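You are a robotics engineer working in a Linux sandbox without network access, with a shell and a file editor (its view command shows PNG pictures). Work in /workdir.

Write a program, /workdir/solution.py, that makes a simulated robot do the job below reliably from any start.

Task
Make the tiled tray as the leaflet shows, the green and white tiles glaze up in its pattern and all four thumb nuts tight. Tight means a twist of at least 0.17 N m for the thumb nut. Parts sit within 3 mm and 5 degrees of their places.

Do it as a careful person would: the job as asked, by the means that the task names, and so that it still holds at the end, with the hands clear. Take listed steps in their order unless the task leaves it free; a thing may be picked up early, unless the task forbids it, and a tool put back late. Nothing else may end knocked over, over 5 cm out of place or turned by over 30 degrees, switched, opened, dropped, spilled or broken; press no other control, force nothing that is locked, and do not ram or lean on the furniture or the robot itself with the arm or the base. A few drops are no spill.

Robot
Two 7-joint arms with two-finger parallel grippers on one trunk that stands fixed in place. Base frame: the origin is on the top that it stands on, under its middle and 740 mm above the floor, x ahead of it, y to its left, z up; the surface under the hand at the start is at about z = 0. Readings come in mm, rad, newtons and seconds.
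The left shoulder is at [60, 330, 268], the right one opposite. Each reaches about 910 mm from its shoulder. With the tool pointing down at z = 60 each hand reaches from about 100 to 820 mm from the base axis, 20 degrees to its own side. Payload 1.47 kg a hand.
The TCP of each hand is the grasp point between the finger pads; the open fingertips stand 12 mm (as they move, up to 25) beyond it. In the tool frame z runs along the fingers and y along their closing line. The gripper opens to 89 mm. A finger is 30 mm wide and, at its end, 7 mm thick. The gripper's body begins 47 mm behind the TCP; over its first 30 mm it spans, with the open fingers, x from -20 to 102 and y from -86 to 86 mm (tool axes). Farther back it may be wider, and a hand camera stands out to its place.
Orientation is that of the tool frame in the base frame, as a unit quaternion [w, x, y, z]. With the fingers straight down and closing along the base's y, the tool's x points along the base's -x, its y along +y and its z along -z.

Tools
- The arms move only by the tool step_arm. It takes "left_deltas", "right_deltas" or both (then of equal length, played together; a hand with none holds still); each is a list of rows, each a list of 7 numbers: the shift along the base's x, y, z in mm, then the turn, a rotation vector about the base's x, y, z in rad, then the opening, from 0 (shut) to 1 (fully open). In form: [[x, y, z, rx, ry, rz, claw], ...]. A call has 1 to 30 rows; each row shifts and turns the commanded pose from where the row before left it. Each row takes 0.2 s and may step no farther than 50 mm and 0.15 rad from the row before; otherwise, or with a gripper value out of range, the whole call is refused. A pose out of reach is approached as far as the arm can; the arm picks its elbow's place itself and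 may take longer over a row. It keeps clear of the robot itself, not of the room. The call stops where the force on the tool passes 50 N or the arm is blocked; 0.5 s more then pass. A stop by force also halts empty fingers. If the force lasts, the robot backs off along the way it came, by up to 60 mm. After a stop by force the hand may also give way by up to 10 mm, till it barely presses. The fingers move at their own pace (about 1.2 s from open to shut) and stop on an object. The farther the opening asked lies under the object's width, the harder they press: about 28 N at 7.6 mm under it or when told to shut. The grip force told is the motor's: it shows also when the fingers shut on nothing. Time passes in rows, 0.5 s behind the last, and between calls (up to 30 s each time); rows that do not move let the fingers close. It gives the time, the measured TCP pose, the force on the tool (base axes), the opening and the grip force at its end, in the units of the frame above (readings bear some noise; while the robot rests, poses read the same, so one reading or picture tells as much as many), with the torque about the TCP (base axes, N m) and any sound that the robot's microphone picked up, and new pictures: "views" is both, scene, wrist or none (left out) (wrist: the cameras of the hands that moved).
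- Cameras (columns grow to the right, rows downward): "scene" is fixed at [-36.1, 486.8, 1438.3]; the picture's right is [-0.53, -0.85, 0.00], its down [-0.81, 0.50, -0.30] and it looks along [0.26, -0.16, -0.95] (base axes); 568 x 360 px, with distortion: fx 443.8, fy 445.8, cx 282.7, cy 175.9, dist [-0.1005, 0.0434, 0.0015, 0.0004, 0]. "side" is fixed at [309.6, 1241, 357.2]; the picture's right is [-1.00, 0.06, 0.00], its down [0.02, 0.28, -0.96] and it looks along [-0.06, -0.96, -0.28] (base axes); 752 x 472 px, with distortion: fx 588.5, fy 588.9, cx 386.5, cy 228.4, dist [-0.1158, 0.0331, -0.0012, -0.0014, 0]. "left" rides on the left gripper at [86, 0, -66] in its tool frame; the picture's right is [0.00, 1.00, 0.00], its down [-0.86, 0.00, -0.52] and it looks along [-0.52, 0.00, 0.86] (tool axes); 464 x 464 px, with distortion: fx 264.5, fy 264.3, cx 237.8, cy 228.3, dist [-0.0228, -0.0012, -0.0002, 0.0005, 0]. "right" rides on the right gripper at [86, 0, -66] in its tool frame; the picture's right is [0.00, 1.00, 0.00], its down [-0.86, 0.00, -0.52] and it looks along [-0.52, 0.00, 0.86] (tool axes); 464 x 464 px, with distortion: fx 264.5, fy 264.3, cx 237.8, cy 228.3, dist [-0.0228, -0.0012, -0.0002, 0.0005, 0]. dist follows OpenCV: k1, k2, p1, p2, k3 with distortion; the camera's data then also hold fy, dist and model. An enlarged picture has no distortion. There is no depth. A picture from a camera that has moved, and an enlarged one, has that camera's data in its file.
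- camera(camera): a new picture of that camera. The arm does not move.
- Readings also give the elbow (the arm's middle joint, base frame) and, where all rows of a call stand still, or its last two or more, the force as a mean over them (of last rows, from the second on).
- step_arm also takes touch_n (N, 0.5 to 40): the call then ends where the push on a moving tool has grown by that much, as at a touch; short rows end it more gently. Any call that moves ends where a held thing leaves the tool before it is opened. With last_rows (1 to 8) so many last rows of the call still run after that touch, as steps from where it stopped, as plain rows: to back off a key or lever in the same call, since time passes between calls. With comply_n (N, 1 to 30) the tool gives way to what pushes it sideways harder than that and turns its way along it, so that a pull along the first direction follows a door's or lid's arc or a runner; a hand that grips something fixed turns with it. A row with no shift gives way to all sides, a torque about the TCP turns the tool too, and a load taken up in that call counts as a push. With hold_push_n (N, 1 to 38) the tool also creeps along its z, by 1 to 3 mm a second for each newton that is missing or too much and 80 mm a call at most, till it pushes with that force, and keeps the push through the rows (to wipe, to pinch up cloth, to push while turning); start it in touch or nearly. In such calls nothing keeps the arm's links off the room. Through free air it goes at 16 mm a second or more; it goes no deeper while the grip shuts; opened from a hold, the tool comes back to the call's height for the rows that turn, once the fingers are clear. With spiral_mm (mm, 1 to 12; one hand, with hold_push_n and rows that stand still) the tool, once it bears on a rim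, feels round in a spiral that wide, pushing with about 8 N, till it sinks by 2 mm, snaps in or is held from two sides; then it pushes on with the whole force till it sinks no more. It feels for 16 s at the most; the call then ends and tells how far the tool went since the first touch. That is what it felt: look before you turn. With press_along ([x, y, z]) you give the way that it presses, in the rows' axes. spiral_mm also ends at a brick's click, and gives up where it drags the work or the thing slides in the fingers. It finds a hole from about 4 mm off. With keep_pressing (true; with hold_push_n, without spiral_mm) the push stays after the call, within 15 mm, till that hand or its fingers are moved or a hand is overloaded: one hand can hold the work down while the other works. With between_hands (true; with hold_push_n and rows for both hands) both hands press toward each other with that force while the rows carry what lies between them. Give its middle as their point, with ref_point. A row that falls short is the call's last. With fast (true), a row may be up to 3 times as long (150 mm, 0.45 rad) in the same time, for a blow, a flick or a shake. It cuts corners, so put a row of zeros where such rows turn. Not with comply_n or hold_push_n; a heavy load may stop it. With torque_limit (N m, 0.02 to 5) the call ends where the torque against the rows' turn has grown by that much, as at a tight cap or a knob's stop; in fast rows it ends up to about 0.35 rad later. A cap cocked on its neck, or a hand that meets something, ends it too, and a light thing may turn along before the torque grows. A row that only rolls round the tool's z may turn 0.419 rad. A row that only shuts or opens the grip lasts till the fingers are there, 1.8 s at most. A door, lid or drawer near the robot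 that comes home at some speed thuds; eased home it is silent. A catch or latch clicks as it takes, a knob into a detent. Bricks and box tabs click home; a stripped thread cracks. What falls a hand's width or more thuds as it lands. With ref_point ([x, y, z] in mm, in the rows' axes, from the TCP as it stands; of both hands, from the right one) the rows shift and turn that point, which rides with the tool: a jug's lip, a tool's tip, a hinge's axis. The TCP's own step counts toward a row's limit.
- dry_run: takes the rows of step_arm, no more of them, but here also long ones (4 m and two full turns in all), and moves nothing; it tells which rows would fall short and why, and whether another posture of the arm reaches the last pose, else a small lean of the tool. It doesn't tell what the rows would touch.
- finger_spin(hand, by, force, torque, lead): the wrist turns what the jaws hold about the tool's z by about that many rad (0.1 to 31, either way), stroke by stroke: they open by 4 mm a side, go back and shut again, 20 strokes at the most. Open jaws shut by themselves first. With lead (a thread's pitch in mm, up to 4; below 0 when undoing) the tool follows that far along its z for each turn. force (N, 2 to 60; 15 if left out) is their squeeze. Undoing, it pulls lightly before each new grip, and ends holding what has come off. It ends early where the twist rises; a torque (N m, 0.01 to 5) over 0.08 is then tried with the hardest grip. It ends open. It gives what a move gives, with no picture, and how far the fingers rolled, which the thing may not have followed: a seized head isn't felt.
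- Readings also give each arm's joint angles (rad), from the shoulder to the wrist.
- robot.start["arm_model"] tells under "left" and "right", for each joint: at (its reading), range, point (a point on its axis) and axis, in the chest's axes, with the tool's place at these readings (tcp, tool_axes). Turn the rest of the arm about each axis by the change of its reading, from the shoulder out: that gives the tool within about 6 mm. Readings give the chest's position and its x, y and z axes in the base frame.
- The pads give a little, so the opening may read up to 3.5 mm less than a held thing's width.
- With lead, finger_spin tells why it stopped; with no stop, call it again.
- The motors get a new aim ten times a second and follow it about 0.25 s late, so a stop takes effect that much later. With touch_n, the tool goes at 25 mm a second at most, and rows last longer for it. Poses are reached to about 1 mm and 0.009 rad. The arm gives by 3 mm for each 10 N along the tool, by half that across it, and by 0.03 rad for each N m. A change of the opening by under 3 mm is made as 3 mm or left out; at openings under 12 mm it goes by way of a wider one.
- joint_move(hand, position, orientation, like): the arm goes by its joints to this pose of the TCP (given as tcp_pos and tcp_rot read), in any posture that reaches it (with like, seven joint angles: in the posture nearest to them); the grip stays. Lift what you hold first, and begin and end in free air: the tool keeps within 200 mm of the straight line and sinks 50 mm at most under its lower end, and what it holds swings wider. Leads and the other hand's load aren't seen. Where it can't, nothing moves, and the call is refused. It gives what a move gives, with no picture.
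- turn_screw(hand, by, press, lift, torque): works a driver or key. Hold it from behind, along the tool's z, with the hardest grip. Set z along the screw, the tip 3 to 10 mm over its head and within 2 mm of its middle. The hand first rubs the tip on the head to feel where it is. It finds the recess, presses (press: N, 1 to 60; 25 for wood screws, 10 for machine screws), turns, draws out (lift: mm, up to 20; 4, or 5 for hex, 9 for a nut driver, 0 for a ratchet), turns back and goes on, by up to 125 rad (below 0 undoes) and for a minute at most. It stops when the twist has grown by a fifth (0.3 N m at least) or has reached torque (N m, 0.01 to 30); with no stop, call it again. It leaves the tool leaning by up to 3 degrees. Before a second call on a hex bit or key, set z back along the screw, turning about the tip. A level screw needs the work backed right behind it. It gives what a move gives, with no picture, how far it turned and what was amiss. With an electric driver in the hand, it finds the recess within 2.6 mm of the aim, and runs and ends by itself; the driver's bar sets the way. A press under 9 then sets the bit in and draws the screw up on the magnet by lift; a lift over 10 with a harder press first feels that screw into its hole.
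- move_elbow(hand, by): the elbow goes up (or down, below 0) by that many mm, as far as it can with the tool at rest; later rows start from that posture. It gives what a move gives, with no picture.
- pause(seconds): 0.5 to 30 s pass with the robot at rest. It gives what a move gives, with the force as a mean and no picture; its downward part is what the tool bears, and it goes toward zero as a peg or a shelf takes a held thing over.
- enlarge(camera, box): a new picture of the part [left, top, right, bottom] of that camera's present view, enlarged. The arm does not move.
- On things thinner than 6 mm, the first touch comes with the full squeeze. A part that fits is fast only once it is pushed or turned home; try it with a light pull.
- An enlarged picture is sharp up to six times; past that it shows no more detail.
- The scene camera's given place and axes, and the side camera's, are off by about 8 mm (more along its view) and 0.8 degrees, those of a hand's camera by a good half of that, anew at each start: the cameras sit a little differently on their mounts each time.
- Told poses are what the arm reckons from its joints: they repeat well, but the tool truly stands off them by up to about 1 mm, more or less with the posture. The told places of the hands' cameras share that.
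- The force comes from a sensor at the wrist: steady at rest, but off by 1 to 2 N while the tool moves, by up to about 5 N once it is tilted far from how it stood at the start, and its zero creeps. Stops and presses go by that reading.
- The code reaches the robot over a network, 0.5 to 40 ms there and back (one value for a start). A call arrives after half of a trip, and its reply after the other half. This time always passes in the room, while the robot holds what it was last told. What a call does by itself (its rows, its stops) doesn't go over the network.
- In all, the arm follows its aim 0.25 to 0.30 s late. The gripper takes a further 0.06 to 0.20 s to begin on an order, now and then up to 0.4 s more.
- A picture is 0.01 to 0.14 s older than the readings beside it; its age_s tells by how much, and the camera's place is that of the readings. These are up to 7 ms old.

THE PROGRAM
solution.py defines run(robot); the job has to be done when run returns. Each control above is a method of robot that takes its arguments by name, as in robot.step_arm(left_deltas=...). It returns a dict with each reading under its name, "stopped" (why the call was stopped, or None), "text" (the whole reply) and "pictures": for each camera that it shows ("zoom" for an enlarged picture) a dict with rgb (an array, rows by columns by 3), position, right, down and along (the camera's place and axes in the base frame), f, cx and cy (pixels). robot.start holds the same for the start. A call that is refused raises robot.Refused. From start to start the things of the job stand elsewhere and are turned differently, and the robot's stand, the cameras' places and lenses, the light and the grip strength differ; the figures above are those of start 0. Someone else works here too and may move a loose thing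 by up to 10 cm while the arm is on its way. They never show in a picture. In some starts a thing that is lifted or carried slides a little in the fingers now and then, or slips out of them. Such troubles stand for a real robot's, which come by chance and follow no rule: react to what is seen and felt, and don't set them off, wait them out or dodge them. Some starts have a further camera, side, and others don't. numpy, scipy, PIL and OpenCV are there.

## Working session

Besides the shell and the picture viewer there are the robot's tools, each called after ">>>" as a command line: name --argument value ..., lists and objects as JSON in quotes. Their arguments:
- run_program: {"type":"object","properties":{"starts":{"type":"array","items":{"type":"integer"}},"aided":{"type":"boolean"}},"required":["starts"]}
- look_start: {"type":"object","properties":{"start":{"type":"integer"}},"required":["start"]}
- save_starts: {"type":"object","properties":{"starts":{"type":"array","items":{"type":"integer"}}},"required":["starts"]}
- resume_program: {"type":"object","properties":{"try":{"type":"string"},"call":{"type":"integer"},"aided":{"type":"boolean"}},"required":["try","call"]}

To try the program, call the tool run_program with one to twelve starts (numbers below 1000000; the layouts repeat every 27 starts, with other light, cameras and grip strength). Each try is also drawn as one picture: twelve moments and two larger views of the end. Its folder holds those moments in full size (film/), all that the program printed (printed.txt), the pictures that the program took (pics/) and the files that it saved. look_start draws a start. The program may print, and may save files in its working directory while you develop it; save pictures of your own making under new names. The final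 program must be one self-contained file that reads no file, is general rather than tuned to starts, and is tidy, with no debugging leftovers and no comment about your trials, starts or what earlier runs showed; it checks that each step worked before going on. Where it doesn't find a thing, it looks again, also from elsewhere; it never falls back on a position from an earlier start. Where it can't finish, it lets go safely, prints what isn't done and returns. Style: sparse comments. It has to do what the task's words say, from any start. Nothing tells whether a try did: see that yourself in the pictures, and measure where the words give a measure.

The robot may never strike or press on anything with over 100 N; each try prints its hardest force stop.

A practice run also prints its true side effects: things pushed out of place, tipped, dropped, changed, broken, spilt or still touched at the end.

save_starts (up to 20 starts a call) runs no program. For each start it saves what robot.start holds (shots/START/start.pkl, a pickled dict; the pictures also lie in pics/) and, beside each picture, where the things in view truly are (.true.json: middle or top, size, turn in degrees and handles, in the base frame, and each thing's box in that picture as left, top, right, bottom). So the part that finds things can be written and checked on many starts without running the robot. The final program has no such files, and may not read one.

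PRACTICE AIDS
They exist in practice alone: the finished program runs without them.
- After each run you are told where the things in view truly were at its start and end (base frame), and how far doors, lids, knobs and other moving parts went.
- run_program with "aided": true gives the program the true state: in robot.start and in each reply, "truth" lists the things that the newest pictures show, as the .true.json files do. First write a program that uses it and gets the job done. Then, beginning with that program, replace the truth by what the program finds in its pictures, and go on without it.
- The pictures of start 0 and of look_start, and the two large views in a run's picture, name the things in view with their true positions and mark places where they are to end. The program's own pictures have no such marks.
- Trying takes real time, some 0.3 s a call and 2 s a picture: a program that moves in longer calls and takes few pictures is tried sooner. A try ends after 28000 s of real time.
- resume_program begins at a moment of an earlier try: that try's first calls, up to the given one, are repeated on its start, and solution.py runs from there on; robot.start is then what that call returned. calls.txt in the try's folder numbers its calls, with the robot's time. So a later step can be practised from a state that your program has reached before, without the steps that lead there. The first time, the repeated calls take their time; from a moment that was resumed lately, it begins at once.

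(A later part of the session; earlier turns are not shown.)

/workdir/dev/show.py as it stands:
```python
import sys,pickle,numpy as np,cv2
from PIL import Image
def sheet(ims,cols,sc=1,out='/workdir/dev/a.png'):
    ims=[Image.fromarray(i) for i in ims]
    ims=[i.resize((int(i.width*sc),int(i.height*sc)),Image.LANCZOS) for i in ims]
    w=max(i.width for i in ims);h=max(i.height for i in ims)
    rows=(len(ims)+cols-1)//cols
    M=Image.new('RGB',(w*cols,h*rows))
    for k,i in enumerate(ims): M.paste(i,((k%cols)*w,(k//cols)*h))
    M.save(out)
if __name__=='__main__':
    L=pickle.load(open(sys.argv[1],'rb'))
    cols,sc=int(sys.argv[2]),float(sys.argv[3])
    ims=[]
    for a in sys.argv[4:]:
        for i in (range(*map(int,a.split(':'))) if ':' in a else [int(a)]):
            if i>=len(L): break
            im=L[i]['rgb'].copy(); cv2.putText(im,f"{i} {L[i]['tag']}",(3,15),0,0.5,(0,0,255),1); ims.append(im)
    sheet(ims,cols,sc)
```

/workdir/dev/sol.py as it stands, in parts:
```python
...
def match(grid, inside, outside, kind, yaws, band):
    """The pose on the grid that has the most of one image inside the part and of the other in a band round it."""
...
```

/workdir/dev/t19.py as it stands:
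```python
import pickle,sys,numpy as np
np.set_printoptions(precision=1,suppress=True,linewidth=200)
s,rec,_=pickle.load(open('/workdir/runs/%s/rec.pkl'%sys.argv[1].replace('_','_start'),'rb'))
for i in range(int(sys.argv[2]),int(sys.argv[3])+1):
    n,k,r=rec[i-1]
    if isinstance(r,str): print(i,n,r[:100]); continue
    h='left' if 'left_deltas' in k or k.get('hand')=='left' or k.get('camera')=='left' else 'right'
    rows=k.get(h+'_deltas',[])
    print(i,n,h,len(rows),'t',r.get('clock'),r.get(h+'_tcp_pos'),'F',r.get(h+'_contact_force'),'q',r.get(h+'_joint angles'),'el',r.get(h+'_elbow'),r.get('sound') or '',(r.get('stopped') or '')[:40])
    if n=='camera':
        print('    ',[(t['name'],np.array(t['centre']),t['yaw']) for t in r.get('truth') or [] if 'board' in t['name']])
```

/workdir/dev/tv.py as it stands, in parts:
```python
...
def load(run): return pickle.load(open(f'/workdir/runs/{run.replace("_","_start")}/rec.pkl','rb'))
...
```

>>> run_program --starts '[128,129,130,132,148,171,141,135]' --aided true

```text
start 128: the program ran to its end; ended at 2074 s after 1219 calls; force stops 0; side effects: none; picture: runs/031_start128/film.png
truly, at the start (base frame, mm): tray board middle [349.0, 174.0, 19.0], turned -93.0 degrees; long rail middle [115.0, -101.0, 10.0], turned 91.0 degrees; short rail middle [317.0, -136.0, 10.0], turned -86.0 degrees; long rail middle [211.0, -119.0, 10.0], turned -111.0 degrees; short rail middle [398.0, -96.0, 10.0], turned -110.0 degrees; white tile middle [381.0, 458.0, 17.0], turned -32.0 degrees; white tile middle [181.0, 534.0, 17.0], turned 10.0 degrees; green tile middle [210.0, 372.0, 17.0], turned 10.0 degrees; green tile middle [196.0, 453.0, 17.0], turned 10.0 degrees; green tile middle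 [338.0, 389.0, 17.0], turned -32.0 degrees; green tile middle [425.0, 528.0, 17.0], turned -32.0 degrees; thumb nut middle [168.0, 164.0, 8.0], turned -50.0 degrees; thumb nut middle [578.0, -117.0, 8.0], turned -95.0 degrees; thumb nut middle [580.0, -39.0, 8.0], turned 74.0 degrees; thumb nut middle [467.0, -13.0, 8.0], turned -99.0 degrees; tile rest middle [381.0, 458.0, 6.0], turned -122.0 degrees
truly, at the end (base frame, mm): tray board middle [346.0, 113.0, 19.0], turned -70.0 degrees; long rail middle [427.0, 142.0, 20.0], turned 110.0 degrees; short rail middle [384.0, 9.0, 20.0], turned 20.0 degrees; long rail middle [266.0, 84.0, 20.0], turned -70.0 degrees; short rail middle [308.0, 218.0, 20.0], turned -160.0 degrees; white tile middle [315.0, 128.0, 15.0], turned -160.0 degrees; white tile middle [380.0, 97.0, 15.0], turned 20.0 degrees; green tile middle [296.0, 177.0, 15.0], turned 20.0 degrees; green tile middle [398.0, 51.0, 15.0], turned 20.0 degrees; green tile middle [316.0, 47.0, 15.0], turned 110.0 degrees; green tile middle [377.0, 178.0, 15.0], turned 109.0 degrees; thumb nut middle [303.0, -21.0, 44.0], turned 141.0 degrees; thumb nut middle [465.0, 38.0, 43.0], turned 169.0 degrees; thumb nut middle [227.0, 188.0, 43.0], turned 107.0 degrees; thumb nut middle [389.0, 247.0, 43.0], turned -92.0 degrees; leaflet middle [623.0, 242.0, 133.0], turned -92.0 degrees
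sim 2074 real 2088 cpu 171 placed 14 tight 4 71:X | 142:X | 216:X | 289:X | 364:X | 417:X | 499:X | 578:X | 663:X | 765:X | 835:X | 863:thumb nut is no longer where it was | 919:X | 995:X | 1013:fingers found no room beside thumb nut | 1154:X

start 129: the program ran to its end; ended at 2198 s after 1290 calls; force stops 0; side effects: none; picture: runs/031_start129/film.png
truly, at the start (base frame, mm): tray board middle [453.0, 157.0, 19.0], turned -139.0 degrees; long rail middle [183.0, -151.0, 10.0], turned 35.0 degrees; short rail middle [178.0, -48.0, 10.0], turned -140.0 degrees; long rail middle [82.0, -53.0, 10.0], turned -136.0 degrees; short rail middle [134.0, 172.0, 10.0], turned 48.0 degrees; white tile middle [620.0, 398.0, 17.0], turned -61.0 degrees; white tile middle [519.0, 549.0, 17.0], turned -50.0 degrees; green tile middle [393.0, 443.0, 17.0], turned -50.0 degrees; green tile middle [456.0, 496.0, 17.0], turned -50.0 degrees; green tile middle [549.0, 358.0, 17.0], turned -61.0 degrees; green tile middle [692.0, 438.0, 17.0], turned -61.0 degrees; thumb nut middle [277.0, -20.0, 8.0], turned 66.0 degrees; thumb nut middle [180.0, 105.0, 8.0], turned -82.0 degrees; thumb nut middle [58.0, -171.0, 8.0], turned 140.0 degrees; thumb nut middle [317.0, 4.0, 8.0], turned 52.0 degrees; leaflet middle [648.0, -14.0, 133.0], turned -146.0 degrees
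truly, at the end (base frame, mm): tray board middle [427.0, 215.0, 19.0], turned -139.0 degrees; long rail middle [370.0, 280.0, 20.0], turned 41.0 degrees; short rail middle [342.0, 143.0, 20.0], turned -49.0 degrees; long rail middle [483.0, 150.0, 20.0], turned -139.0 degrees; short rail middle [511.0, 287.0, 20.0], turned 131.0 degrees; white tile middle [429.0, 251.0, 15.0], turned 131.0 degrees; white tile middle [426.0, 178.0, 15.0], turned 130.0 degrees; green tile middle [385.0, 146.0, 15.0], turned -49.0 degrees; green tile middle [468.0, 284.0, 15.0], turned -49.0 degrees; green tile middle [500.0, 209.0, 15.0], turned 41.0 degrees; green tile middle [356.0, 219.0, 15.0], turned 41.0 degrees; thumb nut middle [399.0, 77.0, 43.0], turned 31.0 degrees; thumb nut middle [456.0, 352.0, 43.0], turned 64.0 degrees; thumb nut middle [287.0, 208.0, 43.0], turned 27.0 degrees; thumb nut middle [567.0, 221.0, 43.0], turned 87.0 degrees; tile rest middle [620.0, 398.0, 6.0], turned -151.0 degrees
sim 2198 real 2234 cpu 202 placed 14 tight 4 78:X | 102:part slipped out of fingers | 140:X | 189:X | 210:fingers found no room beside white tile | 228:fingers missed white tile | 270:part slipped out of fingers | 292:part slipped out of fingers | 312:part slipped out of fingers | 332:fingers missed white tile | 379:X | 444:X | 508:X | 576:par

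start 130: the program ran to its end; ended at 2333 s after 1309 calls; force stops 1, the hardest at 89 N; side effects: none; picture: runs/031_start130/film.png
truly, at the start (base frame, mm): tray board middle [334.0, -53.0, 19.0], turned -68.0 degrees; long rail middle [178.0, -403.0, 10.0], turned 83.0 degrees; short rail middle [121.0, -151.0, 10.0], turned -100.0 degrees; long rail middle [239.0, -372.0, 10.0], turned -85.0 degrees; short rail middle [412.0, -413.0, 10.0], turned 4.0 degrees; white tile middle [406.0, 238.0, 17.0], turned -12.0 degrees; white tile middle [230.0, 308.0, 17.0], turned 3.0 degrees; green tile middle [238.0, 144.0, 17.0], turned 3.0 degrees; green tile middle [234.0, 226.0, 17.0], turned 3.0 degrees; green tile middle [389.0, 158.0, 17.0], turned -12.0 degrees; green tile middle [424.0, 318.0, 17.0], turned -12.0 degrees; thumb nut middle [402.0, -240.0, 8.0], turned 58.0 degrees; thumb nut middle [302.0, -282.0, 8.0], turned 120.0 degrees; thumb nut middle [359.0, -495.0, 8.0], turned 72.0 degrees; thumb nut middle [525.0, -490.0, 8.0], turned -13.0 degrees; leaflet middle [600.0, -85.0, 133.0], turned -94.0 degrees
truly, at the end (base frame, mm): tray board middle [270.0, -51.0, 19.0], turned -90.0 degrees; long rail middle [184.0, -52.0, 20.0], turned 90.0 degrees; short rail middle [271.0, -163.0, 20.0], turned -180.0 degrees; long rail middle [357.0, -51.0, 20.0], turned -90.0 degrees; short rail middle [270.0, 60.0, 20.0], turned -180.0 degrees; white tile middle [296.0, -76.0, 15.0], turned 1.0 degrees; white tile middle [246.0, -27.0, 15.0], turned -180.0 degrees; green tile middle [321.0, 0.0, 15.0], turned 90.0 degrees; green tile middle [297.0, -128.0, 15.0], turned -180.0 degrees; green tile middle [220.0, -103.0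, 15.0], turned 90.0 degrees; green tile middle [246.0, 25.0, 15.0], turned -180.0 degrees; thumb nut middle [357.0, -162.0, 43.0], turned -56.0 degrees; thumb nut middle [183.0, 59.0, 43.0], turned 77.0 degrees; thumb nut middle [355.0, 60.0, 43.0], turned 0.0 degrees; thumb nut middle [185.0, -163.0, 43.0], turned 32.0 degrees; leaflet middle [600.0, -85.0, 133.0], turned -94.0 degrees
sim 2333 real 2293 cpu 232 placed 14 tight 4 64:X | 155:X | 178:part slipped out of fingers | 244:X | 306:X | 330:part slipped out of fingers | 375:X | 443:X | 522:X | 607:X | 629:part slipped out of fingers | 676:part slipped out of fingers | 736:X | 800:fingers found no room beside short rail | 847:right hand did not get to its aim | 919:X |

start 132: the program ran to its end; ended at 1998 s after 1147 calls; force stops 0; side effects: none; picture: runs/031_start132/film.png
truly, at the start (base frame, mm): tray board middle [300.0, 207.0, 19.0], turned -88.0 degrees; long rail middle [186.0, -177.0, 10.0], turned 125.0 degrees; short rail middle [438.0, 137.0, 10.0], turned 82.0 degrees; long rail middle [328.0, -101.0, 10.0], turned -94.0 degrees; short rail middle [581.0, -103.0, 10.0], turned -98.0 degrees; white tile middle [391.0, 523.0, 17.0], turned 29.0 degrees; white tile middle [183.0, 564.0, 17.0], turned 10.0 degrees; green tile middle [211.0, 402.0, 17.0], turned 10.0 degrees; green tile middle [197.0, 483.0, 17.0], turned 10.0 degrees; green tile middle [431.0, 451.0, 17.0], turned 29.0 degrees; green tile middle [352.0, 596.0, 17.0], turned 29.0 degrees; thumb nut middle [274.0, 5.0, 8.0], turned 127.0 degrees; thumb nut middle [117.0, 102.0, 8.0], turned -48.0 degrees; thumb nut middle [500.0, -225.0, 8.0], turned -71.0 degrees; thumb nut middle [217.0, 39.0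, 8.0], turned 91.0 degrees; tile rest middle [391.0, 523.0, 6.0], turned -61.0 degrees
truly, at the end (base frame, mm): tray board middle [329.0, 91.0, 19.0], turned -67.0 degrees; long rail middle [250.0, 58.0, 20.0], turned 113.0 degrees; short rail middle [286.0, 194.0, 20.0], turned -157.0 degrees; long rail middle [408.0, 124.0, 20.0], turned -67.0 degrees; short rail middle [372.0, -11.0, 20.0], turned 23.0 degrees; white tile middle [296.0, 105.0, 15.0], turned 23.0 degrees; white tile middle [363.0, 79.0, 15.0], turned 23.0 degrees; green tile middle [384.0, 31.0, 15.0], turned 23.0 degrees; green tile middle [276.0, 152.0, 15.0], turned 23.0 degrees; green tile middle [303.0, 25.0, 15.0], turned 113.0 degrees; green tile middle [357.0, 159.0, 15.0], turned -67.0 degrees; thumb nut middle [207.0, 160.0, 43.0], turned 39.0 degrees; thumb nut middle [293.0, -45.0, 43.0], turned -21.0 degrees; thumb nut middle [452.0, 23.0, 43.0], turned -167.0 degrees; thumb nut middle [365.0, 227.0, 43.0], turned 162.0 degrees; cactus middle [645.0, -350.0, 81.0], turned 40.0 degrees
sim 1998 real 2058 cpu 185 placed 14 tight 4 59:X | 111:X | 190:X | 262:X | 333:X | 396:X | 436:X | 494:X | 568:X | 665:X | 833:X | 891:X | 943:X | 1043:X

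start 148: the program ran to its end; ended at 1882 s after 1136 calls; force stops 0; side effects: none; picture: runs/031_start148/film.png
truly, at the start (base frame, mm): tray board middle [357.0, -133.0, 19.0], turned 104.0 degrees; long rail middle [199.0, -352.0, 10.0], turned 88.0 degrees; short rail middle [514.0, -534.0, 10.0], turned 90.0 degrees; long rail middle [241.0, -453.0, 10.0], turned -91.0 degrees; short rail middle [391.0, -637.0, 10.0], turned 55.0 degrees; white tile middle [428.0, 162.0, 17.0], turned 2.0 degrees; white tile middle [229.0, 247.0, 17.0], turned 4.0 degrees; green tile middle [240.0, 83.0, 17.0], turned 4.0 degrees; green tile middle [235.0, 165.0, 17.0], turned 4.0 degrees; green tile middle [431.0, 80.0, 17.0], turned 2.0 degrees; green tile middle [425.0, 244.0, 17.0], turned 2.0 degrees; thumb nut middle [519.0, -157.0, 8.0], turned -63.0 degrees; thumb nut middle [511.0, -234.0, 8.0], turned 109.0 degrees; thumb nut middle [152.0, -337.0, 8.0], turned 116.0 degrees; thumb nut middle [423.0, -345.0, 8.0], turned -17.0 degrees; tile rest middle [428.0, 162.0, 6.0], turned -88.0 degrees
truly, at the end (base frame, mm): tray board middle [329.0, -101.0, 19.0], turned 82.0 degrees; long rail middle [244.0, -89.0, 20.0], turned 83.0 degrees; short rail middle [315.0, -211.0, 20.0], turned -8.0 degrees; long rail middle [415.0, -112.0, 20.0], turned -98.0 degrees; short rail middle [344.0, 9.0, 20.0], turned 172.0 degrees; white tile middle [352.0, -129.0, 15.0], turned -7.0 degrees; white tile middle [307.0, -73.0, 15.0], turned 173.0 degrees; green tile middle [346.0, -180.0, 15.0], turned -8.0 degrees; green tile middle [315.0, -23.0, 15.0], turned -8.0 degrees; green tile middle [273.0, -145.0, 15.0], turned -97.0 degrees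; green tile middle [388.0, -57.0, 15.0], turned -97.0 degrees; thumb nut middle [429.0, -2.0, 43.0], turned -127.0 degrees; thumb nut middle [259.0, 21.0, 43.0], turned -20.0 degrees; thumb nut middle [229.0, -199.0, 43.0], turned 10.0 degrees; thumb nut middle [399.0, -222.0, 43.0], turned -82.0 degrees; tile rest middle [235.0, 165.0, 6.0], turned -86.0 degrees
sim 1882 real 1940 cpu 169 placed 14 tight 4 66:X | 112:part slipped out of fingers | 185:X | 228:part slipped out of fingers | 286:X | 341:X | 417:X | 459:X | 537:X | 619:X | 714:X | 783:X | 792:thumb nut is no longer where it was | 886:part slipped out of fingers | 1001:X | 1075:left hand did not get to its aim

start 171: the program ran to its end; ended at 847 s after 472 calls; force stops 0; side effects: none; picture: runs/031_start171/film.png
truly, at the start (base frame, mm): tray board middle [458.0, -159.0, 19.0], turned -1.0 degrees; long rail middle [743.0, -115.0, 10.0], turned -1.0 degrees; short rail middle [684.0, -244.0, 10.0], turned -146.0 degrees; long rail middle [778.0, -55.0, 10.0], turned 169.0 degrees; short rail middle [845.0, 33.0, 10.0], turned -172.0 degrees; white tile middle [284.0, 61.0, 17.0], turned 112.0 degrees; white tile middle [54.0, -153.0, 17.0], turned 108.0 degrees; green tile middle [210.0, -103.0, 17.0], turned 108.0 degrees; green tile middle [132.0, -128.0, 17.0], turned 108.0 degrees; green tile middle [360.0, 92.0, 17.0], turned 112.0 degrees; green tile middle [208.0, 29.0, 17.0], turned 112.0 degrees; thumb nut middle [582.0, 5.0, 8.0], turned 33.0 degrees; thumb nut middle [478.0, 29.0, 8.0], turned -30.0 degrees; thumb nut middle [822.0, 186.0, 8.0], turned -11.0 degrees; thumb nut middle [746.0, 158.0, 8.0], turned 131.0 degrees; leaflet middle [421.0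, 314.0, 133.0], turned -12.0 degrees
truly, at the end (base frame, mm): tray board middle [459.0, -158.0, 19.0], turned -1.0 degrees; long rail middle [461.0, -71.0, 20.0], turned 179.0 degrees; short rail middle [684.0, -244.0, 10.0], turned -146.0 degrees; long rail middle [457.0, -245.0, 20.0], turned 179.0 degrees; short rail middle [845.0, 33.0, 10.0], turned -172.0 degrees; white tile middle [486.0, -134.0, 15.0], turned -91.0 degrees; white tile middle [76.0, -91.0, 20.0], turned 103.0 degrees; green tile middle [210.0, -103.0, 17.0], turned 108.0 degrees; green tile middle [132.0, -127.0, 17.0], turned 108.0 degrees; green tile middle [361.0, 92.0, 17.0], turned 114.0 degrees; green tile middle [208.0, 29.0, 17.0], turned 112.0 degrees; thumb nut middle [582.0, 5.0, 8.0], turned 33.0 degrees; thumb nut middle [478.0, 29.0, 8.0], turned -30.0 degrees; thumb nut middle [822.0, 186.0, 8.0], turned -11.0 degrees; thumb nut middle [746.0, 158.0, 8.0], turned 131.0 degrees; tile rest middle [284.0, 61.0, 6.0], turned 22.0 degrees
The tray is not finished: neither hand can take the white tile. Still to be fitted: white tile, green tile, green tile, green tile, green tile, short rail, short rail, thumb nut, thumb nut, thumb nut, thumb nut.
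sim 847 real 779 cpu 88 placed 3 tight 0 77:X | 142:X | 166:fingers missed long rail | 239:X | 282:X | 303:fingers found no room beside white tile | 314:neither hand can take white tile | 324:neither hand can take white tile | 338:neither hand can take white tile | 351:neither hand can take white tile | 364:neither hand can take white tile

start 141: the program ran to its end; ended at 2463 s after 1283 calls; force stops 0; side effects: none; picture: runs/031_start141/film.png
truly, at the start (base frame, mm): tray board middle [317.0, 9.0, 19.0], turned 179.0 degrees; long rail middle [224.0, -337.0, 10.0], turned -91.0 degrees; short rail middle [47.0, -173.0, 10.0], turned 154.0 degrees; long rail middle [296.0, -314.0, 10.0], turned -83.0 degrees; short rail middle [543.0, -378.0, 10.0], turned 132.0 degrees; white tile middle [402.0, 290.0, 17.0], turned -4.0 degrees; white tile middle [252.0, 360.0, 17.0], turned -26.0 degrees; green tile middle [179.0, 213.0, 17.0], turned -26.0 degrees; green tile middle [216.0, 286.0, 17.0], turned -26.0 degrees; green tile middle [396.0, 208.0, 17.0], turned -4.0 degrees; green tile middle [408.0, 371.0, 17.0], turned -4.0 degrees; thumb nut middle [286.0, -153.0, 8.0], turned 83.0 degrees; thumb nut middle [459.0, -191.0, 8.0], turned 171.0 degrees; thumb nut middle [431.0, -293.0, 8.0], turned -87.0 degrees; thumb nut middle [473.0, -80.0, 8.0], turned -72.0 degrees; tile rest middle [402.0, 290.0, 6.0], turned -94.0 degrees
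truly, at the end (base frame, mm): 
The tray is not finished: a white tile is not in its place. Still to be fitted: white tile, green tile, green tile, short rail, short rail, thumb nut, thumb nut, thumb nut, thumb nut.
sim 2463 real 2509 cpu 225 placed 5 tight 0 60:X | 80:part slipped out of fingers | 142:X | 214:X | 280:X | 352:X | 455:X | 477:fingers found no room beside green tile | 493:neither hand can take green tile | 524:a green tile is not in its place | 782:a white tile is not in its place | 826:a green tile is not in its place | 911:a green tile i

start 135: the program ran to its end; ended at 1576 s after 927 calls; force stops 0; side effects: none; picture: runs/031_start135/film.png
truly, at the start (base frame, mm): tray board middle [320.0, 306.0, 19.0], turned -99.0 degrees; long rail middle [243.0, -48.0, 10.0], turned -89.0 degrees; short rail middle [409.0, 13.0, 10.0], turned -67.0 degrees; long rail middle [286.0, -6.0, 10.0], turned -90.0 degrees; short rail middle [627.0, -29.0, 10.0], turned 96.0 degrees; white tile middle [412.0, 583.0, 17.0], turned -6.0 degrees; white tile middle [274.0, 664.0, 17.0], turned -32.0 degrees; green tile middle [188.0, 525.0, 17.0], turned -32.0 degrees; green tile middle [231.0, 594.0, 17.0], turned -32.0 degrees; green tile middle [404.0, 502.0, 17.0], turned -6.0 degrees; green tile middle [420.0, 665.0, 17.0], turned -6.0 degrees; thumb nut middle [113.0, 64.0, 8.0], turned 66.0 degrees; thumb nut middle [109.0, -14.0, 8.0], turned 20.0 degrees; thumb nut middle [480.0, 332.0, 8.0], turned 32.0 degrees; thumb nut middle [485.0, 264.0, 8.0], turned 22.0 degrees; tile rest middle [412.0, 583.0, 6.0], turned -96.0 degrees
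truly, at the end (base frame, mm): tray board middle [355.0, 250.0, 19.0], turned -99.0 degrees; long rail middle [269.0, 263.0, 20.0], turned 81.0 degrees; short rail middle [372.0, 360.0, 20.0], turned -9.0 degrees; long rail middle [440.0, 237.0, 20.0], turned -99.0 degrees; short rail middle [338.0, 139.0, 20.0], turned 171.0 degrees; white tile middle [333.0, 279.0, 15.0], turned -9.0 degrees; white tile middle [377.0, 220.0, 15.0], turned 171.0 degrees; green tile middle [342.0, 329.0, 15.0], turned 171.0 degrees; green tile middle [414.0, 293.0, 15.0], turned -99.0 degrees; green tile middle [297.0, 207.0, 15.0], turned 81.0 degrees; green tile middle [369.0, 170.0, 15.0], turned -9.0 degrees; thumb nut middle [423.0, 127.0, 43.0], turned -154.0 degrees; thumb nut middle [457.0, 346.0, 43.0], turned -45.0 degrees; thumb nut middle [253.0, 153.0, 43.0], turned -171.0 degrees; thumb nut middle [287.0, 373.0, 43.0], turned -53.0 degrees; cactus middle [645.0, -250.0, 81.0], turned 40.0 degrees
sim 1576 real 1654 cpu 158 placed 14 tight 4 63:X | 123:X | 196:X | 259:X | 289:X | 344:X | 388:X | 420:X | 479:X | 535:left hand did not get to its aim | 589:X | 680:X | 774:X | 865:X
```

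```bash
cd /workdir; grep -h "50 N\|KEY" runs/031_*/out.txt | cut -c1-170 | grep -v sound; W=190 dev/lg 031_130 778 852 "unwind\|track\|rummage\|go L"; python3 dev/t19.py 031_130 840 849 | cut -c1-190 | grep -v "camera\|\[\]\|board"
```

```text
 795 1318     KEY left hand out of reach, approached as far as the arm can row 3 (row 3: the arm would meet the robot's body; short by 7.0 mm and 0.035 rad)
 798 1325    KEY left hand out of reach, approached as far as the arm can row 3 (row 3: the arm would meet the robot's body; short by 3.0 mm and 0.017 rad)
  61  106     KEY right hand out of reach, approached as far as the arm can row 6 (row 6: joint 2, 4 at its end (1 is at the shoulder); short by 1.0 mm and 0.087 rad)
  67  114  KEY right hand out of reach, approached as far as the arm can row 1
 798 1399     KEY right hand out of reach, approached as far as the arm can row 5 (row 5: the arm would meet the robot's body; short by 3.0 mm and 0.0 rad)
 800 1401     KEY right hand out of reach, approached as far as the arm can row 1 (row 1: the arm would meet the robot's body; short by 4.0 mm and 0.0 rad)
 845 1471   KEY right hand out of reach, approached as far as the arm can row 4 (row 4: joint 4 at its end (1 is at the shoulder); short by 1.0 mm and 0.052 rad)
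1075 1908  KEY right hand out of reach, approached as far as the arm can row 8 (row 8: joint 5 at its end (1 is at the shoulder); short by 6.0 mm and 0.087 rad)
 533  861   KEY left hand out of reach, approached as far as the arm can row 3 (row 3: the arm is stretched; short by 1.0 mm and 0.105 rad)
 139  244     KEY left hand out of reach, approached as far as the arm can row 6 (row 6: the arm would meet the other arm; short by 0.0 mm and 0.07 rad)
1075 1787     KEY left hand out of reach, approached as far as the arm can row 1 (row 1: the arm would meet the robot's body; short by 12.0 mm and 0.017 rad)
 301  523     KEY right hand out of reach, approached as far as the arm can row 6 (row 6: the arm would meet the robot's body; short by 4.0 mm and 0.0 rad)
 302  524     KEY right hand out of reach, approached as far as the arm can row 2 (row 2: the arm would meet the robot's body; short by 3.0 mm and 0.0 rad)
 416  727    KEY left hand out of reach, approached as far as the arm can row 9 (row 9: the arm would meet the other arm; short by 21.0 mm and 0.07 rad)
778 gauge_load L -> ['0.93/0.52/0.08'] grasp(14.3,-0.1,-36.0|0.1) err[-0.8 -0.4 0. ]0.3
784 touch (285.9,56.4,46.0|179.9) 3 -> -0.02 F[ 0.9 0.2 -0.1] dev[ 0.3 -0.1 -4.3] open18.1
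785 gauge_load L -> ['1.00/0.33/0.11'] grasp(14.1,-0.0,-35.9|0.1) err[ 0.3 -0. 0.4]-0.2
792 put_in S9
792 pick R sr(120.9,-150.4,0.0|79.7) (-14.0,0.0,36.4|-0.0) 3.14 36.00
792 go R (123.4,-136.6,106.4|-100.3) r204 roll0.1 rows18 risk 1.17 max 1.17 q35 [-0.1 -0. ] elb 2
798 KEY right hand  row 5 (row 5: the arm would meet the robot's body; short by 3.0 mm and 0.0 rad)
800 KEY right hand  row 1 (row 1: the arm would meet the robot's body; short by 4.0 mm and 0.0 rad)
800 touch (123.7,-137.3,36.4|-100.3) 0 -> 7.80 F[ 0. -0.4 0.1] dev[ 0.3 0.3 -1.5] open35.9
800 MISHAP the fingers found no room beside the short rail
800 free_hands
801 go R (282.6,-37.3,170.0|-122.9) r368 roll0.1 rows5 risk 0.02 max 0.24 q35 [0.4 0.4] elb 66
803 examine sr(121.2,-151.0,0.0|-100.3)
803 go R (167.2,-119.0,152.5|-145.1) r237 roll-0.5 rows4 risk 0.05 max 0.05 q35 [0.4 0.1] elb 29
805 go R (167.1,-118.9,152.5|-145.0) r237 roll-0.5 rows1 risk 0.05 max 0.05 q35 [0.4 0.4] elb 95
807 go R (130.9,-95.8,152.5|-100.0) r245 roll0.1 rows6 risk 0.19 max 0.19 q35 [0.4 0.4] elb 95
809 RECOG 0.98 sr(121.0,-150.6,0.0|79.7 t1.0) None err[0.2 0.4 0. ]-0.3
809 examine -> True clutter 0
809 go R (283.1,-37.1,170.0|-122.6) r368 roll0.1 rows4 risk 0.02 max 0.02 q35 [0.3 0.3] elb 75
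811 put_in S9
811 pick L sr(121.2,-150.6,0.0|79.7) (-14.0,0.0,36.4|-0.0) 3.14 36.00
811 go R (439.6,-589.8,330.0|150.3) r460 roll0.1 rows17 risk 0.04 max 0.04 q35 [0.3 0.1] elb 25
817 touch (123.3,-137.0,36.4|-100.3) 0 -> -0.10 F[0.8 0.5 0. ] dev[1. 0.3 3.2] open35.9
819 go R (519.9,-330.1,330.0|-175.4) r460 roll0.1 rows7 risk 0.04 max 0.04 q35 [-0.4 -0. ] elb 8
822 gauge_load L -> ['0.89/0.53/0.08'] grasp(14.2,-0.1,-36.3|-0.0) err[-0.5 0. 0.4]0.1
827 touch (286.2,-165.6,46.3|-179.9) 3 -> -0.09 F[1. 0.4 0.5] dev[ 0.4 -0.6 -1. ] open18.1
828 gauge_load L -> ['1.00/0.44/0.08'] grasp(13.7,-0.6,-33.3|0.2 t1.9) err[-0.4 -0. 3.5]0.3
835 put_in S10
835 pick R tn(304.2,-282.8,0.0|80.5) (0.0,0.0,31.4|-0.0) 2.09 40.00
835 go R (304.2,-282.8,101.4|-159.5) r249 roll0.2 rows10 risk 0.03 max 0.03 q35 [-0.1 -0. ] elb 2
841 touch (305.3,-282.2,31.4|-161.7) 0 -> -0.76 F[-0.1 0.2 0.5] dev[-0.3 0.6 -1.6] open39.7
843 go R (203.7,32.8,89.0|-59.9) r390 roll0.9 rows13 risk 0.03 max 0.03 q35 [-0. -0.] elb 3
845 KEY right hand  row 4 (row 4: joint 4 at its end (1 is at the shoulder); short by 1.0 mm and 0.052 rad)
847 MISHAP the right hand did not get to its aim
847 free_hands
847 set_aside R
848 gauge_load R -> ['1.00/0.58/0.90'] grasp(1.0,0.2,-31.5|-0.0 t0.4) err[-0.6 0.2 -0.2]
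849 go R (380.7,-319.6,89.2|-161.9 t0.4) r321 roll0.3 rows3 risk 0.33 max 0.33 q35 [-1. -0.8] elb 185
852 touch (380.7,-319.6,31.5|-161.9 t0.4) 6 -> -0.56 F[-0.2 -0.4 0.6] dev[ 0. -0.2 2.3] open21.6
840 step_arm right 1 t 1463.1 [305.2, -281.9, 53.9] F [-0.1, 0.0, 0.4] q [0.216, -0.393, -0.026, 3.011, -0.031, 0.527, -0.098] el [-2.0, -345.0, 559.1]  
841 step_arm right 6 t 1464.8 [305.0, -281.6, 30.6] F [-0.1, 0.2, 0.5] q [0.215, -0.276, -0.024, 3.025, -0.035, 0.389, -0.094] el [32.0, -337.1, 564.0]  
842 step_arm right 1 t 1466.2 [305.1, -281.5, 30.6] F [-0.1, 0.1, 0.3] q [0.215, -0.276, -0.024, 3.025, -0.035, 0.389, -0.094] el [32.0, -337.1, 564.0]  
843 step_arm right 4 t 1467.6 [305.2, -282.0, 89.6] F [0.2, -0.4, -0.2] q [0.216, -0.553, -0.023, 2.983, -0.03, 0.71, -0.099] el [-47.0, -355.0, 544.9]  
844 step_arm right 1 t 1468.3 [311.2, -259.6, 89.0] F [-0.2, -0.3, 0.0] q [0.284, -0.496, -0.009, 2.948, -0.017, 0.688, -0.164] el [-29.1, -357.1, 551.0]  
845 step_arm right 6 t 1471.0 [312.3, -260.2, 94.7] F [0.4, -0.6, 0.0] q [0.929, -1.627, -1.372, 3.163, -1.573, 1.267, 0.517] el [-74.8, -595.1, 262.1]  
846 step_arm right 4 t 1472.3 [305.8, -282.4, 89.5] F [-0.7, -0.2, 0.1] q [1.351, -1.4, -1.237, 2.866, -1.211, 1.496, 0.775] el [46.2, -619.9, 334.9]  
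847 step_arm right 5 t 1474.2 [321.3, -254.4, 95.0] F [-0.5, -0.2, 0.1] q [1.513, -1.342, -1.25, 2.793, -1.203, 1.464, 0.866] el [94.1, -614.1, 350.0]  
849 move_elbow right 0 t 1476.2 [321.0, -254.2, 95.4] F [-0.1, 0.2, 0.4] q [1.206, -0.785, -1.025, 2.848, -0.833, 0.963, 0.586] el [35.2, -520.9, 495.0]  
```

```bash
cd /workdir && grep -v "s step_arm$\|s camera$\|s joint_move$\|s move_elbow$" runs/031_start130/calls.txt | grep -v "as much as" | cut -c1-200 | head; python3 - <<'EOF'
import pickle,numpy as np,collections,re
s,rec,_=pickle.load(open('/workdir/runs/031_start130/rec.pkl','rb'))
C=collections.defaultdict(list)
for i,(n,k,r) in enumerate(rec):
    if isinstance(r,dict):
        if r.get('stopped'): C[re.sub(r'row \d+|left |right ','',r['stopped'])].append(i+1)
        for h in('left','right'):
            if np.linalg.norm(r.get(h+'_contact_force',[0]))>9: print(i+1,h,r[h+'_contact_force'])
        if r.get('sound'): C['snd '+str(r['sound'])[:60]].append(i+1)
for k,v in C.items(): print(k[:250],len(v),v[:6])
for i in (844,845,846): print([ (k,v) for k,v in rec[i][2].items() if not re.match('(left|right)_|chest|text|pictures|truth',k)])
EOF
```

```text
stopped in  (hand): the force on the tool changed by as much as was asked; the commanded pose now lies on the row's line, as far along as the tool got 45 [91, 111, 136, 207, 224, 270]
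stopped in  (hand): the held thing the tool; the commanded pose is now the measured one 7 [178, 330, 629, 676, 1023, 1171]
stopped in  (hand): the force on the tool passed its limit at 89 N (the readings are from after the stop); the commanded pose is now the measured one 1 [1066]
[('stopped', None), ('clock', 1471.0), ('right hand out of reach, approached as far as the arm can', 'row 4 (row 4: joint 4 at its end (1 is at the shoulder); short by 1.0 mm and 0.052 rad)'), ("right joints allow a turn about the tool's z of", [2.443, -3.491])]
[('stopped', None), ('clock', 1472.3), ("right joints allow a turn about the tool's z of", [3.84, -3.84])]
[('stopped', None), ('clock', 1474.2), ("right joints allow a turn about the tool's z of", [3.84, -4.014])]
```

```bash
cd /workdir && grep "passed its limit" runs/0[23]*/out.txt | cut -c1-150; W=190 dev/lg 031_130 1040 1082 "unwind\|track\|rummage"; python3 dev/t19.py 031_130 1060 1068 | cut -c1-190 | grep -v "camera\|\[\]\|board"
```

```text
runs/022_start32/out.txt:  98  203   STOP step_arm stopped in row 20 (left hand): the force on the tool passed its limit at 60 N (the readings are fro
runs/026_start89/out.txt: 360  640    STOP joint_move stopped (right hand): the force on the tool passed its limit at 62 N (the readings are from afte
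runs/027_start109/out.txt:1208 2304    STOP step_arm stopped in row 14 (left hand): the force on the tool passed its limit at 50 N (the readings are f
runs/031_start130/out.txt:1066 1883     STOP step_arm stopped in row 5 (right hand): the force on the tool passed its limit at 89 N (the readings are 
1041 touch (366.2,-439.7,28.9|-131.7 t14.3) 0 -> -0.07 F[ 0. -0.3 0.3] dev[ 0.3 -0.3 -3.2] open40.3
1043 set_aside R [[R (0.0,0.0,31.4|-0.0)]] []
1043 go R (384.5,-298.5,100.4|78.3 t60.2) r326 roll-1.9 rows28 risk 3.56 max 3.56 q35 [-0.2 -0.3] elb 11
1046 touch (384.5,-298.5,27.6|78.3 t60.2) 6 -> -2.03 F[-0.5 -0.3 0.9] dev[ 0.8 -0.2 -1.7] open21.6
1049 examine tn(380.9,-320.2,0.0|78.2)
1051 go R (382.5,-312.9,108.5|78.2) r323 roll-1.8 rows2 risk 0.06 max 0.06 q35 [0.3 0.2] elb 43
1053 go R (373.6,-321.6,108.5|-169.3) r314 roll0.2 rows15 risk 0.03 max 0.06 q35 [0.3 0.2] elb 29
1055 go R (382.3,-327.6,108.5|-79.2) r322 roll1.8 rows12 risk 0.06 max 0.06 q35 [-0. -0.] elb 1
1057 RECOG 0.81 tn(384.2,-305.0,11.3|-100.9 t89.3) None err[0.6 0.2 0.4] TILT90
1057 examine -> True clutter 0
1057 move_aside tn(382.3,-314.8,2.4|-100.9) [[R (0.0,0.0,31.4|-0.0)]]
1057 pick R tn(382.3,-314.8,2.4|-100.9) (-6.3,0.0,30.6|-0.0 t14.3) 3.14 40.00
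1057 go R (377.8,-337.9,100.8|79.1 t14.3) r318 roll-1.7 rows27 risk 0.06 max 0.06 q35 [-0.3 -0.1] elb 24
1062 touch (381.1,-320.9,33.0|79.1 t14.3) 0 -> 0.61 F[ 0.2 -0.6 0.5] dev[-0.5 -0.1 -2.9] open39.9
1064 set_aside R [[R (0.0,0.0,31.4|-0.0)]] []
1064 go R (324.3,-268.4,100.4|78.9 t60.2) r271 roll-2.0 rows10 risk 0.76 max 0.76 q35 [0. 0.4] elb 1
1066 STOP step_arm stopped in row 5 (right hand): the force on the tool passed its limit at 89 N (the readings are from after the stop)
1066 MISHAP the right hand did not get to its aim
1066 free_hands
1067 set_aside R
1067 go R (336.7,-274.4,100.4|-40.8 t60.2) r282 roll2.2 rows32 risk 1.61 max 13.74 q35 [ 0.7 -0.7] elb 46
1071 touch (336.7,-274.4,27.6|-40.8 t60.2) 6 -> -1.63 F[-0.2 -0.2 0.2] dev[-0.2 0.1 4.4] open21.2
1075 KEY right hand  row 8 (row 8: joint 5 at its end (1 is at the shoulder); short by 6.0 mm and 0.087 rad)
1076 go R (257.0,-39.6,170.0|-40.7) r351 roll1.5 rows7 risk 0.04 max 0.08 q35 [-0.4 -0.1] elb 59
1078 examine tn(319.8,-260.1,0.0|-40.5)
1078 go R (319.3,-252.7,108.5|94.4) r271 roll-1.8 rows29 risk 0.07 max 0.11 q35 [0.1 0.1] elb 15
1080 go R (312.4,-260.7,108.5|-175.5) r262 roll-0.2 rows12 risk 0.03 max 0.05 q35 [0.4 0.3] elb 66
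1082 go R (323.2,-266.8,108.5|-62.9) r271 roll1.8 rows15 risk 0.06 max 0.06 q35 [0.1 0.1] elb 15
1060 step_arm right 2 t 1871.6 [381.8, -321.0, 67.6] F [0.0, -0.7, 0.4] q [-0.08, -0.178, 0.014, 2.779, 0.48, 0.559, 1.278] el [60.0, -329.0, 565.9]  
1061 step_arm right 1 t 1872.3 [380.5, -321.0, 54.5] F [-0.4, -0.5, 0.4] q [-0.066, -0.133, 0.012, 2.786, 0.524, 0.51, 1.246] el [72.9, -330.1, 565.0]  
1062 step_arm right 6 t 1874.1 [380.6, -321.0, 33.6] F [0.2, -0.6, 0.5] q [-0.045, -0.049, 0.012, 2.782, 0.609, 0.436, 1.171] el [98.0, -331.1, 563.1]  
1063 step_arm right 1 t 1875.5 [380.5, -321.0, 33.6] F [0.1, -0.1, 0.4] q [-0.047, -0.047, 0.009, 2.78, 0.621, 0.443, 1.155] el [98.0, -331.1, 563.1]  
1064 step_arm right 5 t 1877.0 [380.1, -320.7, 111.1] F [-0.3, -0.7, -0.4] q [-0.115, -0.325, 0.019, 2.754, 0.398, 0.724, 1.365] el [17.1, -324.1, 562.9]  
1065 step_arm right 10 t 1881.5 [325.0, -267.8, 100.4] F [-0.7, 0.2, -0.4] q [-0.049, 0.365, 0.789, 2.321, -0.707, 1.644, 2.983] el [201.0, -299.9, 528.9]  
1066 step_arm right 5 t 1883.4 [326.8, -270.5, 50.8] F [-0.5, -0.4, -0.3] q [0.068, 0.424, 0.627, 2.354, -0.752, 1.478, 3.032] el [217.1, -288.9, 517.9]  stopped in row 5 (right hand): the f
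1067 step_arm right 4 t 1884.7 [326.5, -270.5, 102.4] F [-0.3, -0.7, -0.4] q [0.045, 0.248, 0.668, 2.375, -0.658, 1.536, 2.906] el [170.1, -293.0, 541.8]  
1068 step_arm right 30 t 1895.5 [359.1, -270.9, 112.7] F [0.0, 0.2, -0.1] q [-0.737, 0.911, 0.618, 1.806, -2.892, -1.323, 0.691] el [270.9, -480.0, 414.0]  
```

```bash
cd /workdir && W=140 dev/lg 031_141 455 600 "unwind\|track\|rummage\|go [LR]\|examine\|False\|free_h" | head -60; cd dev; python3 tv.py 4 0.8 031_141:458n 497n 523n 600n 700n 781n 900n 1280n
```

```text
455 INJECT green tile (173.8,32.2,111.5|-32.0)
455 MISHAP X
455 forget gt(211.1,8.8,86.4|-32.0)
468 RECOG 0.89 gt(208.1,12.0,15.3|151.3 t14.9) None 
470 move_aside gt(208.3,12.4,16.7|151.3 t14.4) []
470 pick R gt(208.3,12.4,16.7|151.3 t14.4) (36.5,0.0,28.1|-0.0 t14.3) 0 57.00
477 touch (179.0,36.2,43.3|151.3 t20.9) 0 -> 15.97 F[ 0.1 -0.4 0.7] dev[0.1 0.5 0. ] open56.8
477 MISHAP the fingers found no room beside the green tile
486 RECOG 0.89 gt(208.3,12.1,15.1|151.3 t14.8) None 
488 move_aside gt(208.5,12.5,16.6|151.3 t14.3) []
488 shove gt(208.5,12.5,16.6|151.3 t14.3)
490 touch (271.8,-21.8,44.4|-118.7) 0 -> 0.85 F[-0.2 0. 0.4] dev[ 0.8 -0. 4.3] open0.0
493 MISHAP neither hand can take the green tile
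503 RECOG 0.88 gt(185.7,25.0,9.3|149.9 t0.8) None 
507 ADOPT S5 gt(185.5,24.7,10.0|149.9)
507 drag gt(185.5,24.7,10.0|149.9) (232.4,13.6,10.0|156.0)
510 touch (185.5,24.7,41.0|-120.1) 4 -> 0.02 F[ 0.1 -0.2 0.8] dev[ 0.7 -0.2 0.1] open56.0
524 forget gt(232.8,12.8,10.0|155.9)
524 MISHAP a green tile is not in its place
534 RECOG 0.90 gt(197.3,26.3,9.6|150.2 t4.9) None 
538 ADOPT S5 gt(197.1,26.0,10.0|150.2)
538 drag gt(197.1,26.0,10.0|150.2) (233.2,13.1,10.0|155.9)
541 touch (197.1,26.0,41.0|-119.8) 4 -> 0.32 F[-1. -0.6 0. ] dev[-0.1 -0.8 -1.4] open56.0
557 drag gt(203.4,24.5,10.0|150.3) (232.8,13.7,10.0|156.0)
560 touch (203.4,24.5,41.0|-119.7) 4 -> -0.08 F[-0.3 -0.2 0.8] dev[ 0.1 -0.4 1.5] open56.0
571 drag gt(203.6,24.6,10.0|150.4) (232.8,13.6,10.0|156.0)
574 touch (203.6,24.6,41.0|-119.6) 4 -> 0.02 F[ 0. -0.1 0.8] dev[ 0.2 -0.4 3.2] open56.0
585 drag gt(204.1,24.7,10.0|150.4) (233.1,13.9,10.0|156.0)
588 touch (204.1,24.7,41.0|-119.6) 4 -> 0.12 F[-0.2 -0.4 1.2] dev[-0.1 -0.5 3.4] open56.0
599 drag gt(204.0,24.5,10.0|150.6) (232.8,13.7,10.0|156.0)
```

View /workdir/dev/a.png

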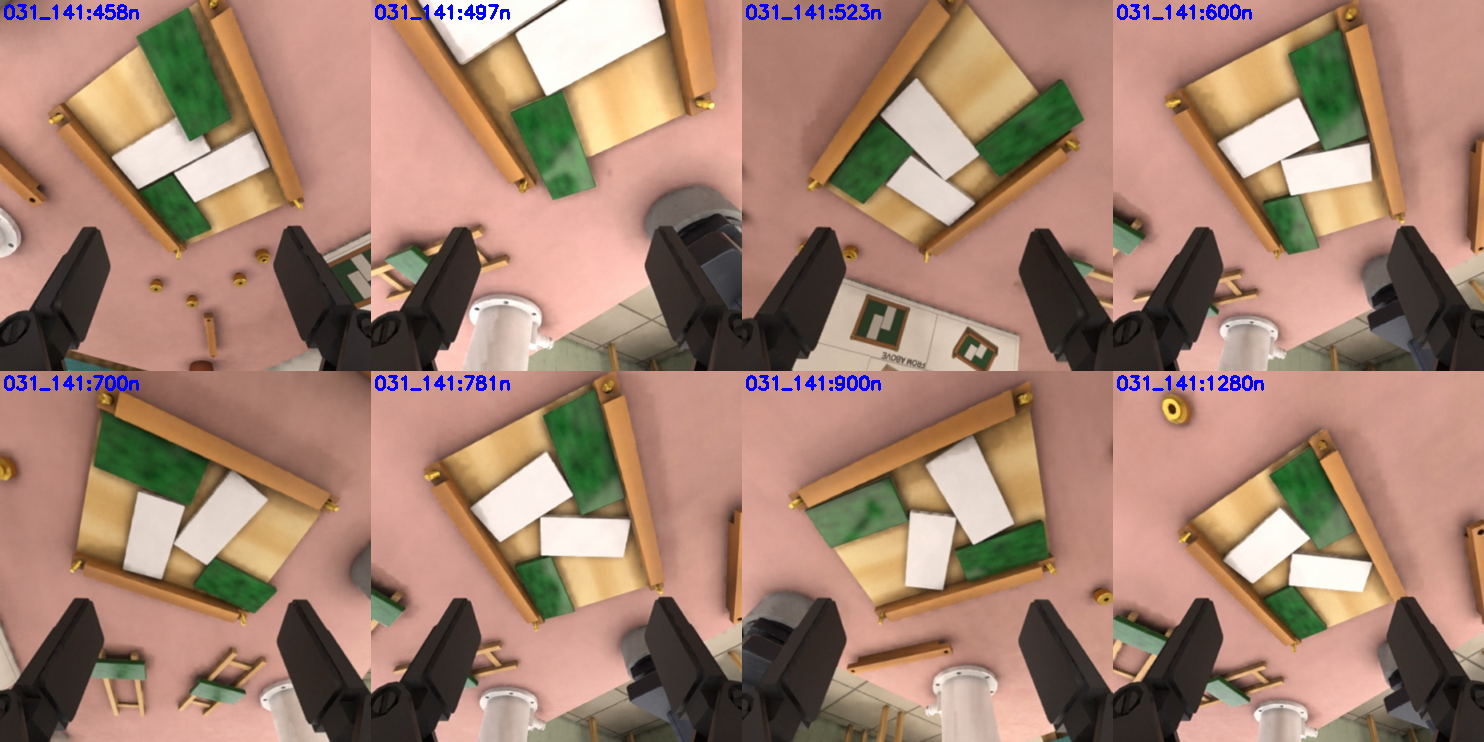

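```bash
cd /workdir && W=150 dev/lg 031_171 282 345 "unwind\|track\|rummage\|examine\|False\|free_h\|170.0\|put_in" | head -32; cd dev; python3 tv.py 3 0.9 031_171:289 293 312
```

```text
282 INJECT white tile (95.9,-124.8,113.3|-102.4 t14.3)
282 MISHAP X
282 forget wt(101.4,-100.0,84.5|-102.3)
284 go L (179.4,-90.2,300.0|-172.8) r437 roll1.4 rows13 risk 0.05 max 0.07 q35 [-0.5 -0. ] elb 10
284 go R (519.9,-330.0,330.0|-171.3) r460 roll0.2 rows6 risk 0.09 max 0.09 q35 [-0.2 0. ] elb 1
287 go R (160.0,-77.9,137.1|-171.3) r271 roll-1.0 rows18 risk 1.00 max 1.00 q35 [-0.4 -0. ] elb 7
287 go L (519.9,330.0,330.0|-105.5) r460 roll1.3 rows13 risk 0.08 max 0.08 q35 [0.2 0. ] elb 10
290 go R (164.0,31.6,300.0|-126.2) r376 roll-0.4 rows6 risk 0.06 max 0.28 q35 [0.3 0.2] elb 54
292 go R (164.5,31.2,300.0|-126.4) r376 roll-0.4 rows1 risk 0.06 max 0.06 q35 [0.3 0.1] elb 29
294 RECOG 0.98 wt(78.3,-90.9,16.0|106.6 t19.7) None err[0.8 0.6 0.2]3.6 TILT20
296 move_aside wt(77.7,-90.9,16.6|106.2 t17.8) []
296 pick R wt(77.7,-90.9,16.6|106.2 t17.8) (-5.7,0.0,28.1|-0.0 t14.3) 0 67.00
296 go R (55.9,-101.6,112.3|106.2 t14.4) r228 roll-2.9 rows13 risk 5.48 max 5.48 q35 [-0.1 0. ] elb 1
301 KEY right hand  row 6 (row 6: the arm would meet the robot's body; short by 4.0 mm and 0.0 rad)
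302 KEY right hand  row 2 (row 2: the arm would meet the robot's body; short by 3.0 mm and 0.0 rad)
303 touch (71.1,-93.0,44.5|106.2 t14.4) 0 -> 5.31 F[-0.2 -0.4 0.3] dev[ 0.5 -0.4 -1.2] open66.8
303 MISHAP the fingers found no room beside the white tile
306 go R (162.9,-65.5,140.9|-164.0) r284 roll-0.9 rows9 risk 0.55 max 0.55 q35 [-0.4 -0. ] elb 0
308 go R (162.8,-65.4,140.9|-163.9) r284 roll-0.9 rows1 risk 0.55 max 0.55 q35 [ 0. -0.] elb 1
310 go R (150.4,42.3,300.0|-119.1) r383 roll-0.3 rows6 risk 0.04 max 0.16 q35 [-0. 0.] elb 1
312 RECOG 0.98 wt(78.0,-90.9,15.6|106.6 t19.6) None err[ 0.6 0.6 -0.1]3.6 TILT20
314 move_aside wt(77.5,-90.9,16.3|106.1 t17.8) []
314 shove wt(77.5,-90.9,16.3|106.1 t17.8)
314 MISHAP neither hand can take the white tile
316 go R (162.2,-65.4,140.6|-163.8) r284 roll-0.9 rows9 risk 0.57 max 0.57 q35 [-0.4 -0. ] elb 2
318 go R (162.3,-65.7,140.6|-164.0) r283 roll-0.9 rows1 risk 0.57 max 0.57 q35 [0.1 0. ] elb 12
320 go R (149.6,42.6,300.0|-118.9) r383 roll-0.3 rows6 risk 0.04 max 0.16 q35 [0.1 0. ] elb 9
322 RECOG 0.98 wt(77.7,-91.1,15.3|106.4 t19.5) None err[ 0.3 0.3 -0.5]3.4 TILT20
324 move_aside wt(77.2,-91.1,16.0|105.9 t17.7) []
324 shove wt(77.2,-91.1,16.0|105.9 t17.7)
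324 MISHAP neither hand can take the white tile
328 go R (161.7,-65.7,140.3|-163.8) r283 roll-0.9 rows17 risk 0.59 max 0.59 q35 [-0.1 -0. ] elb 2
```

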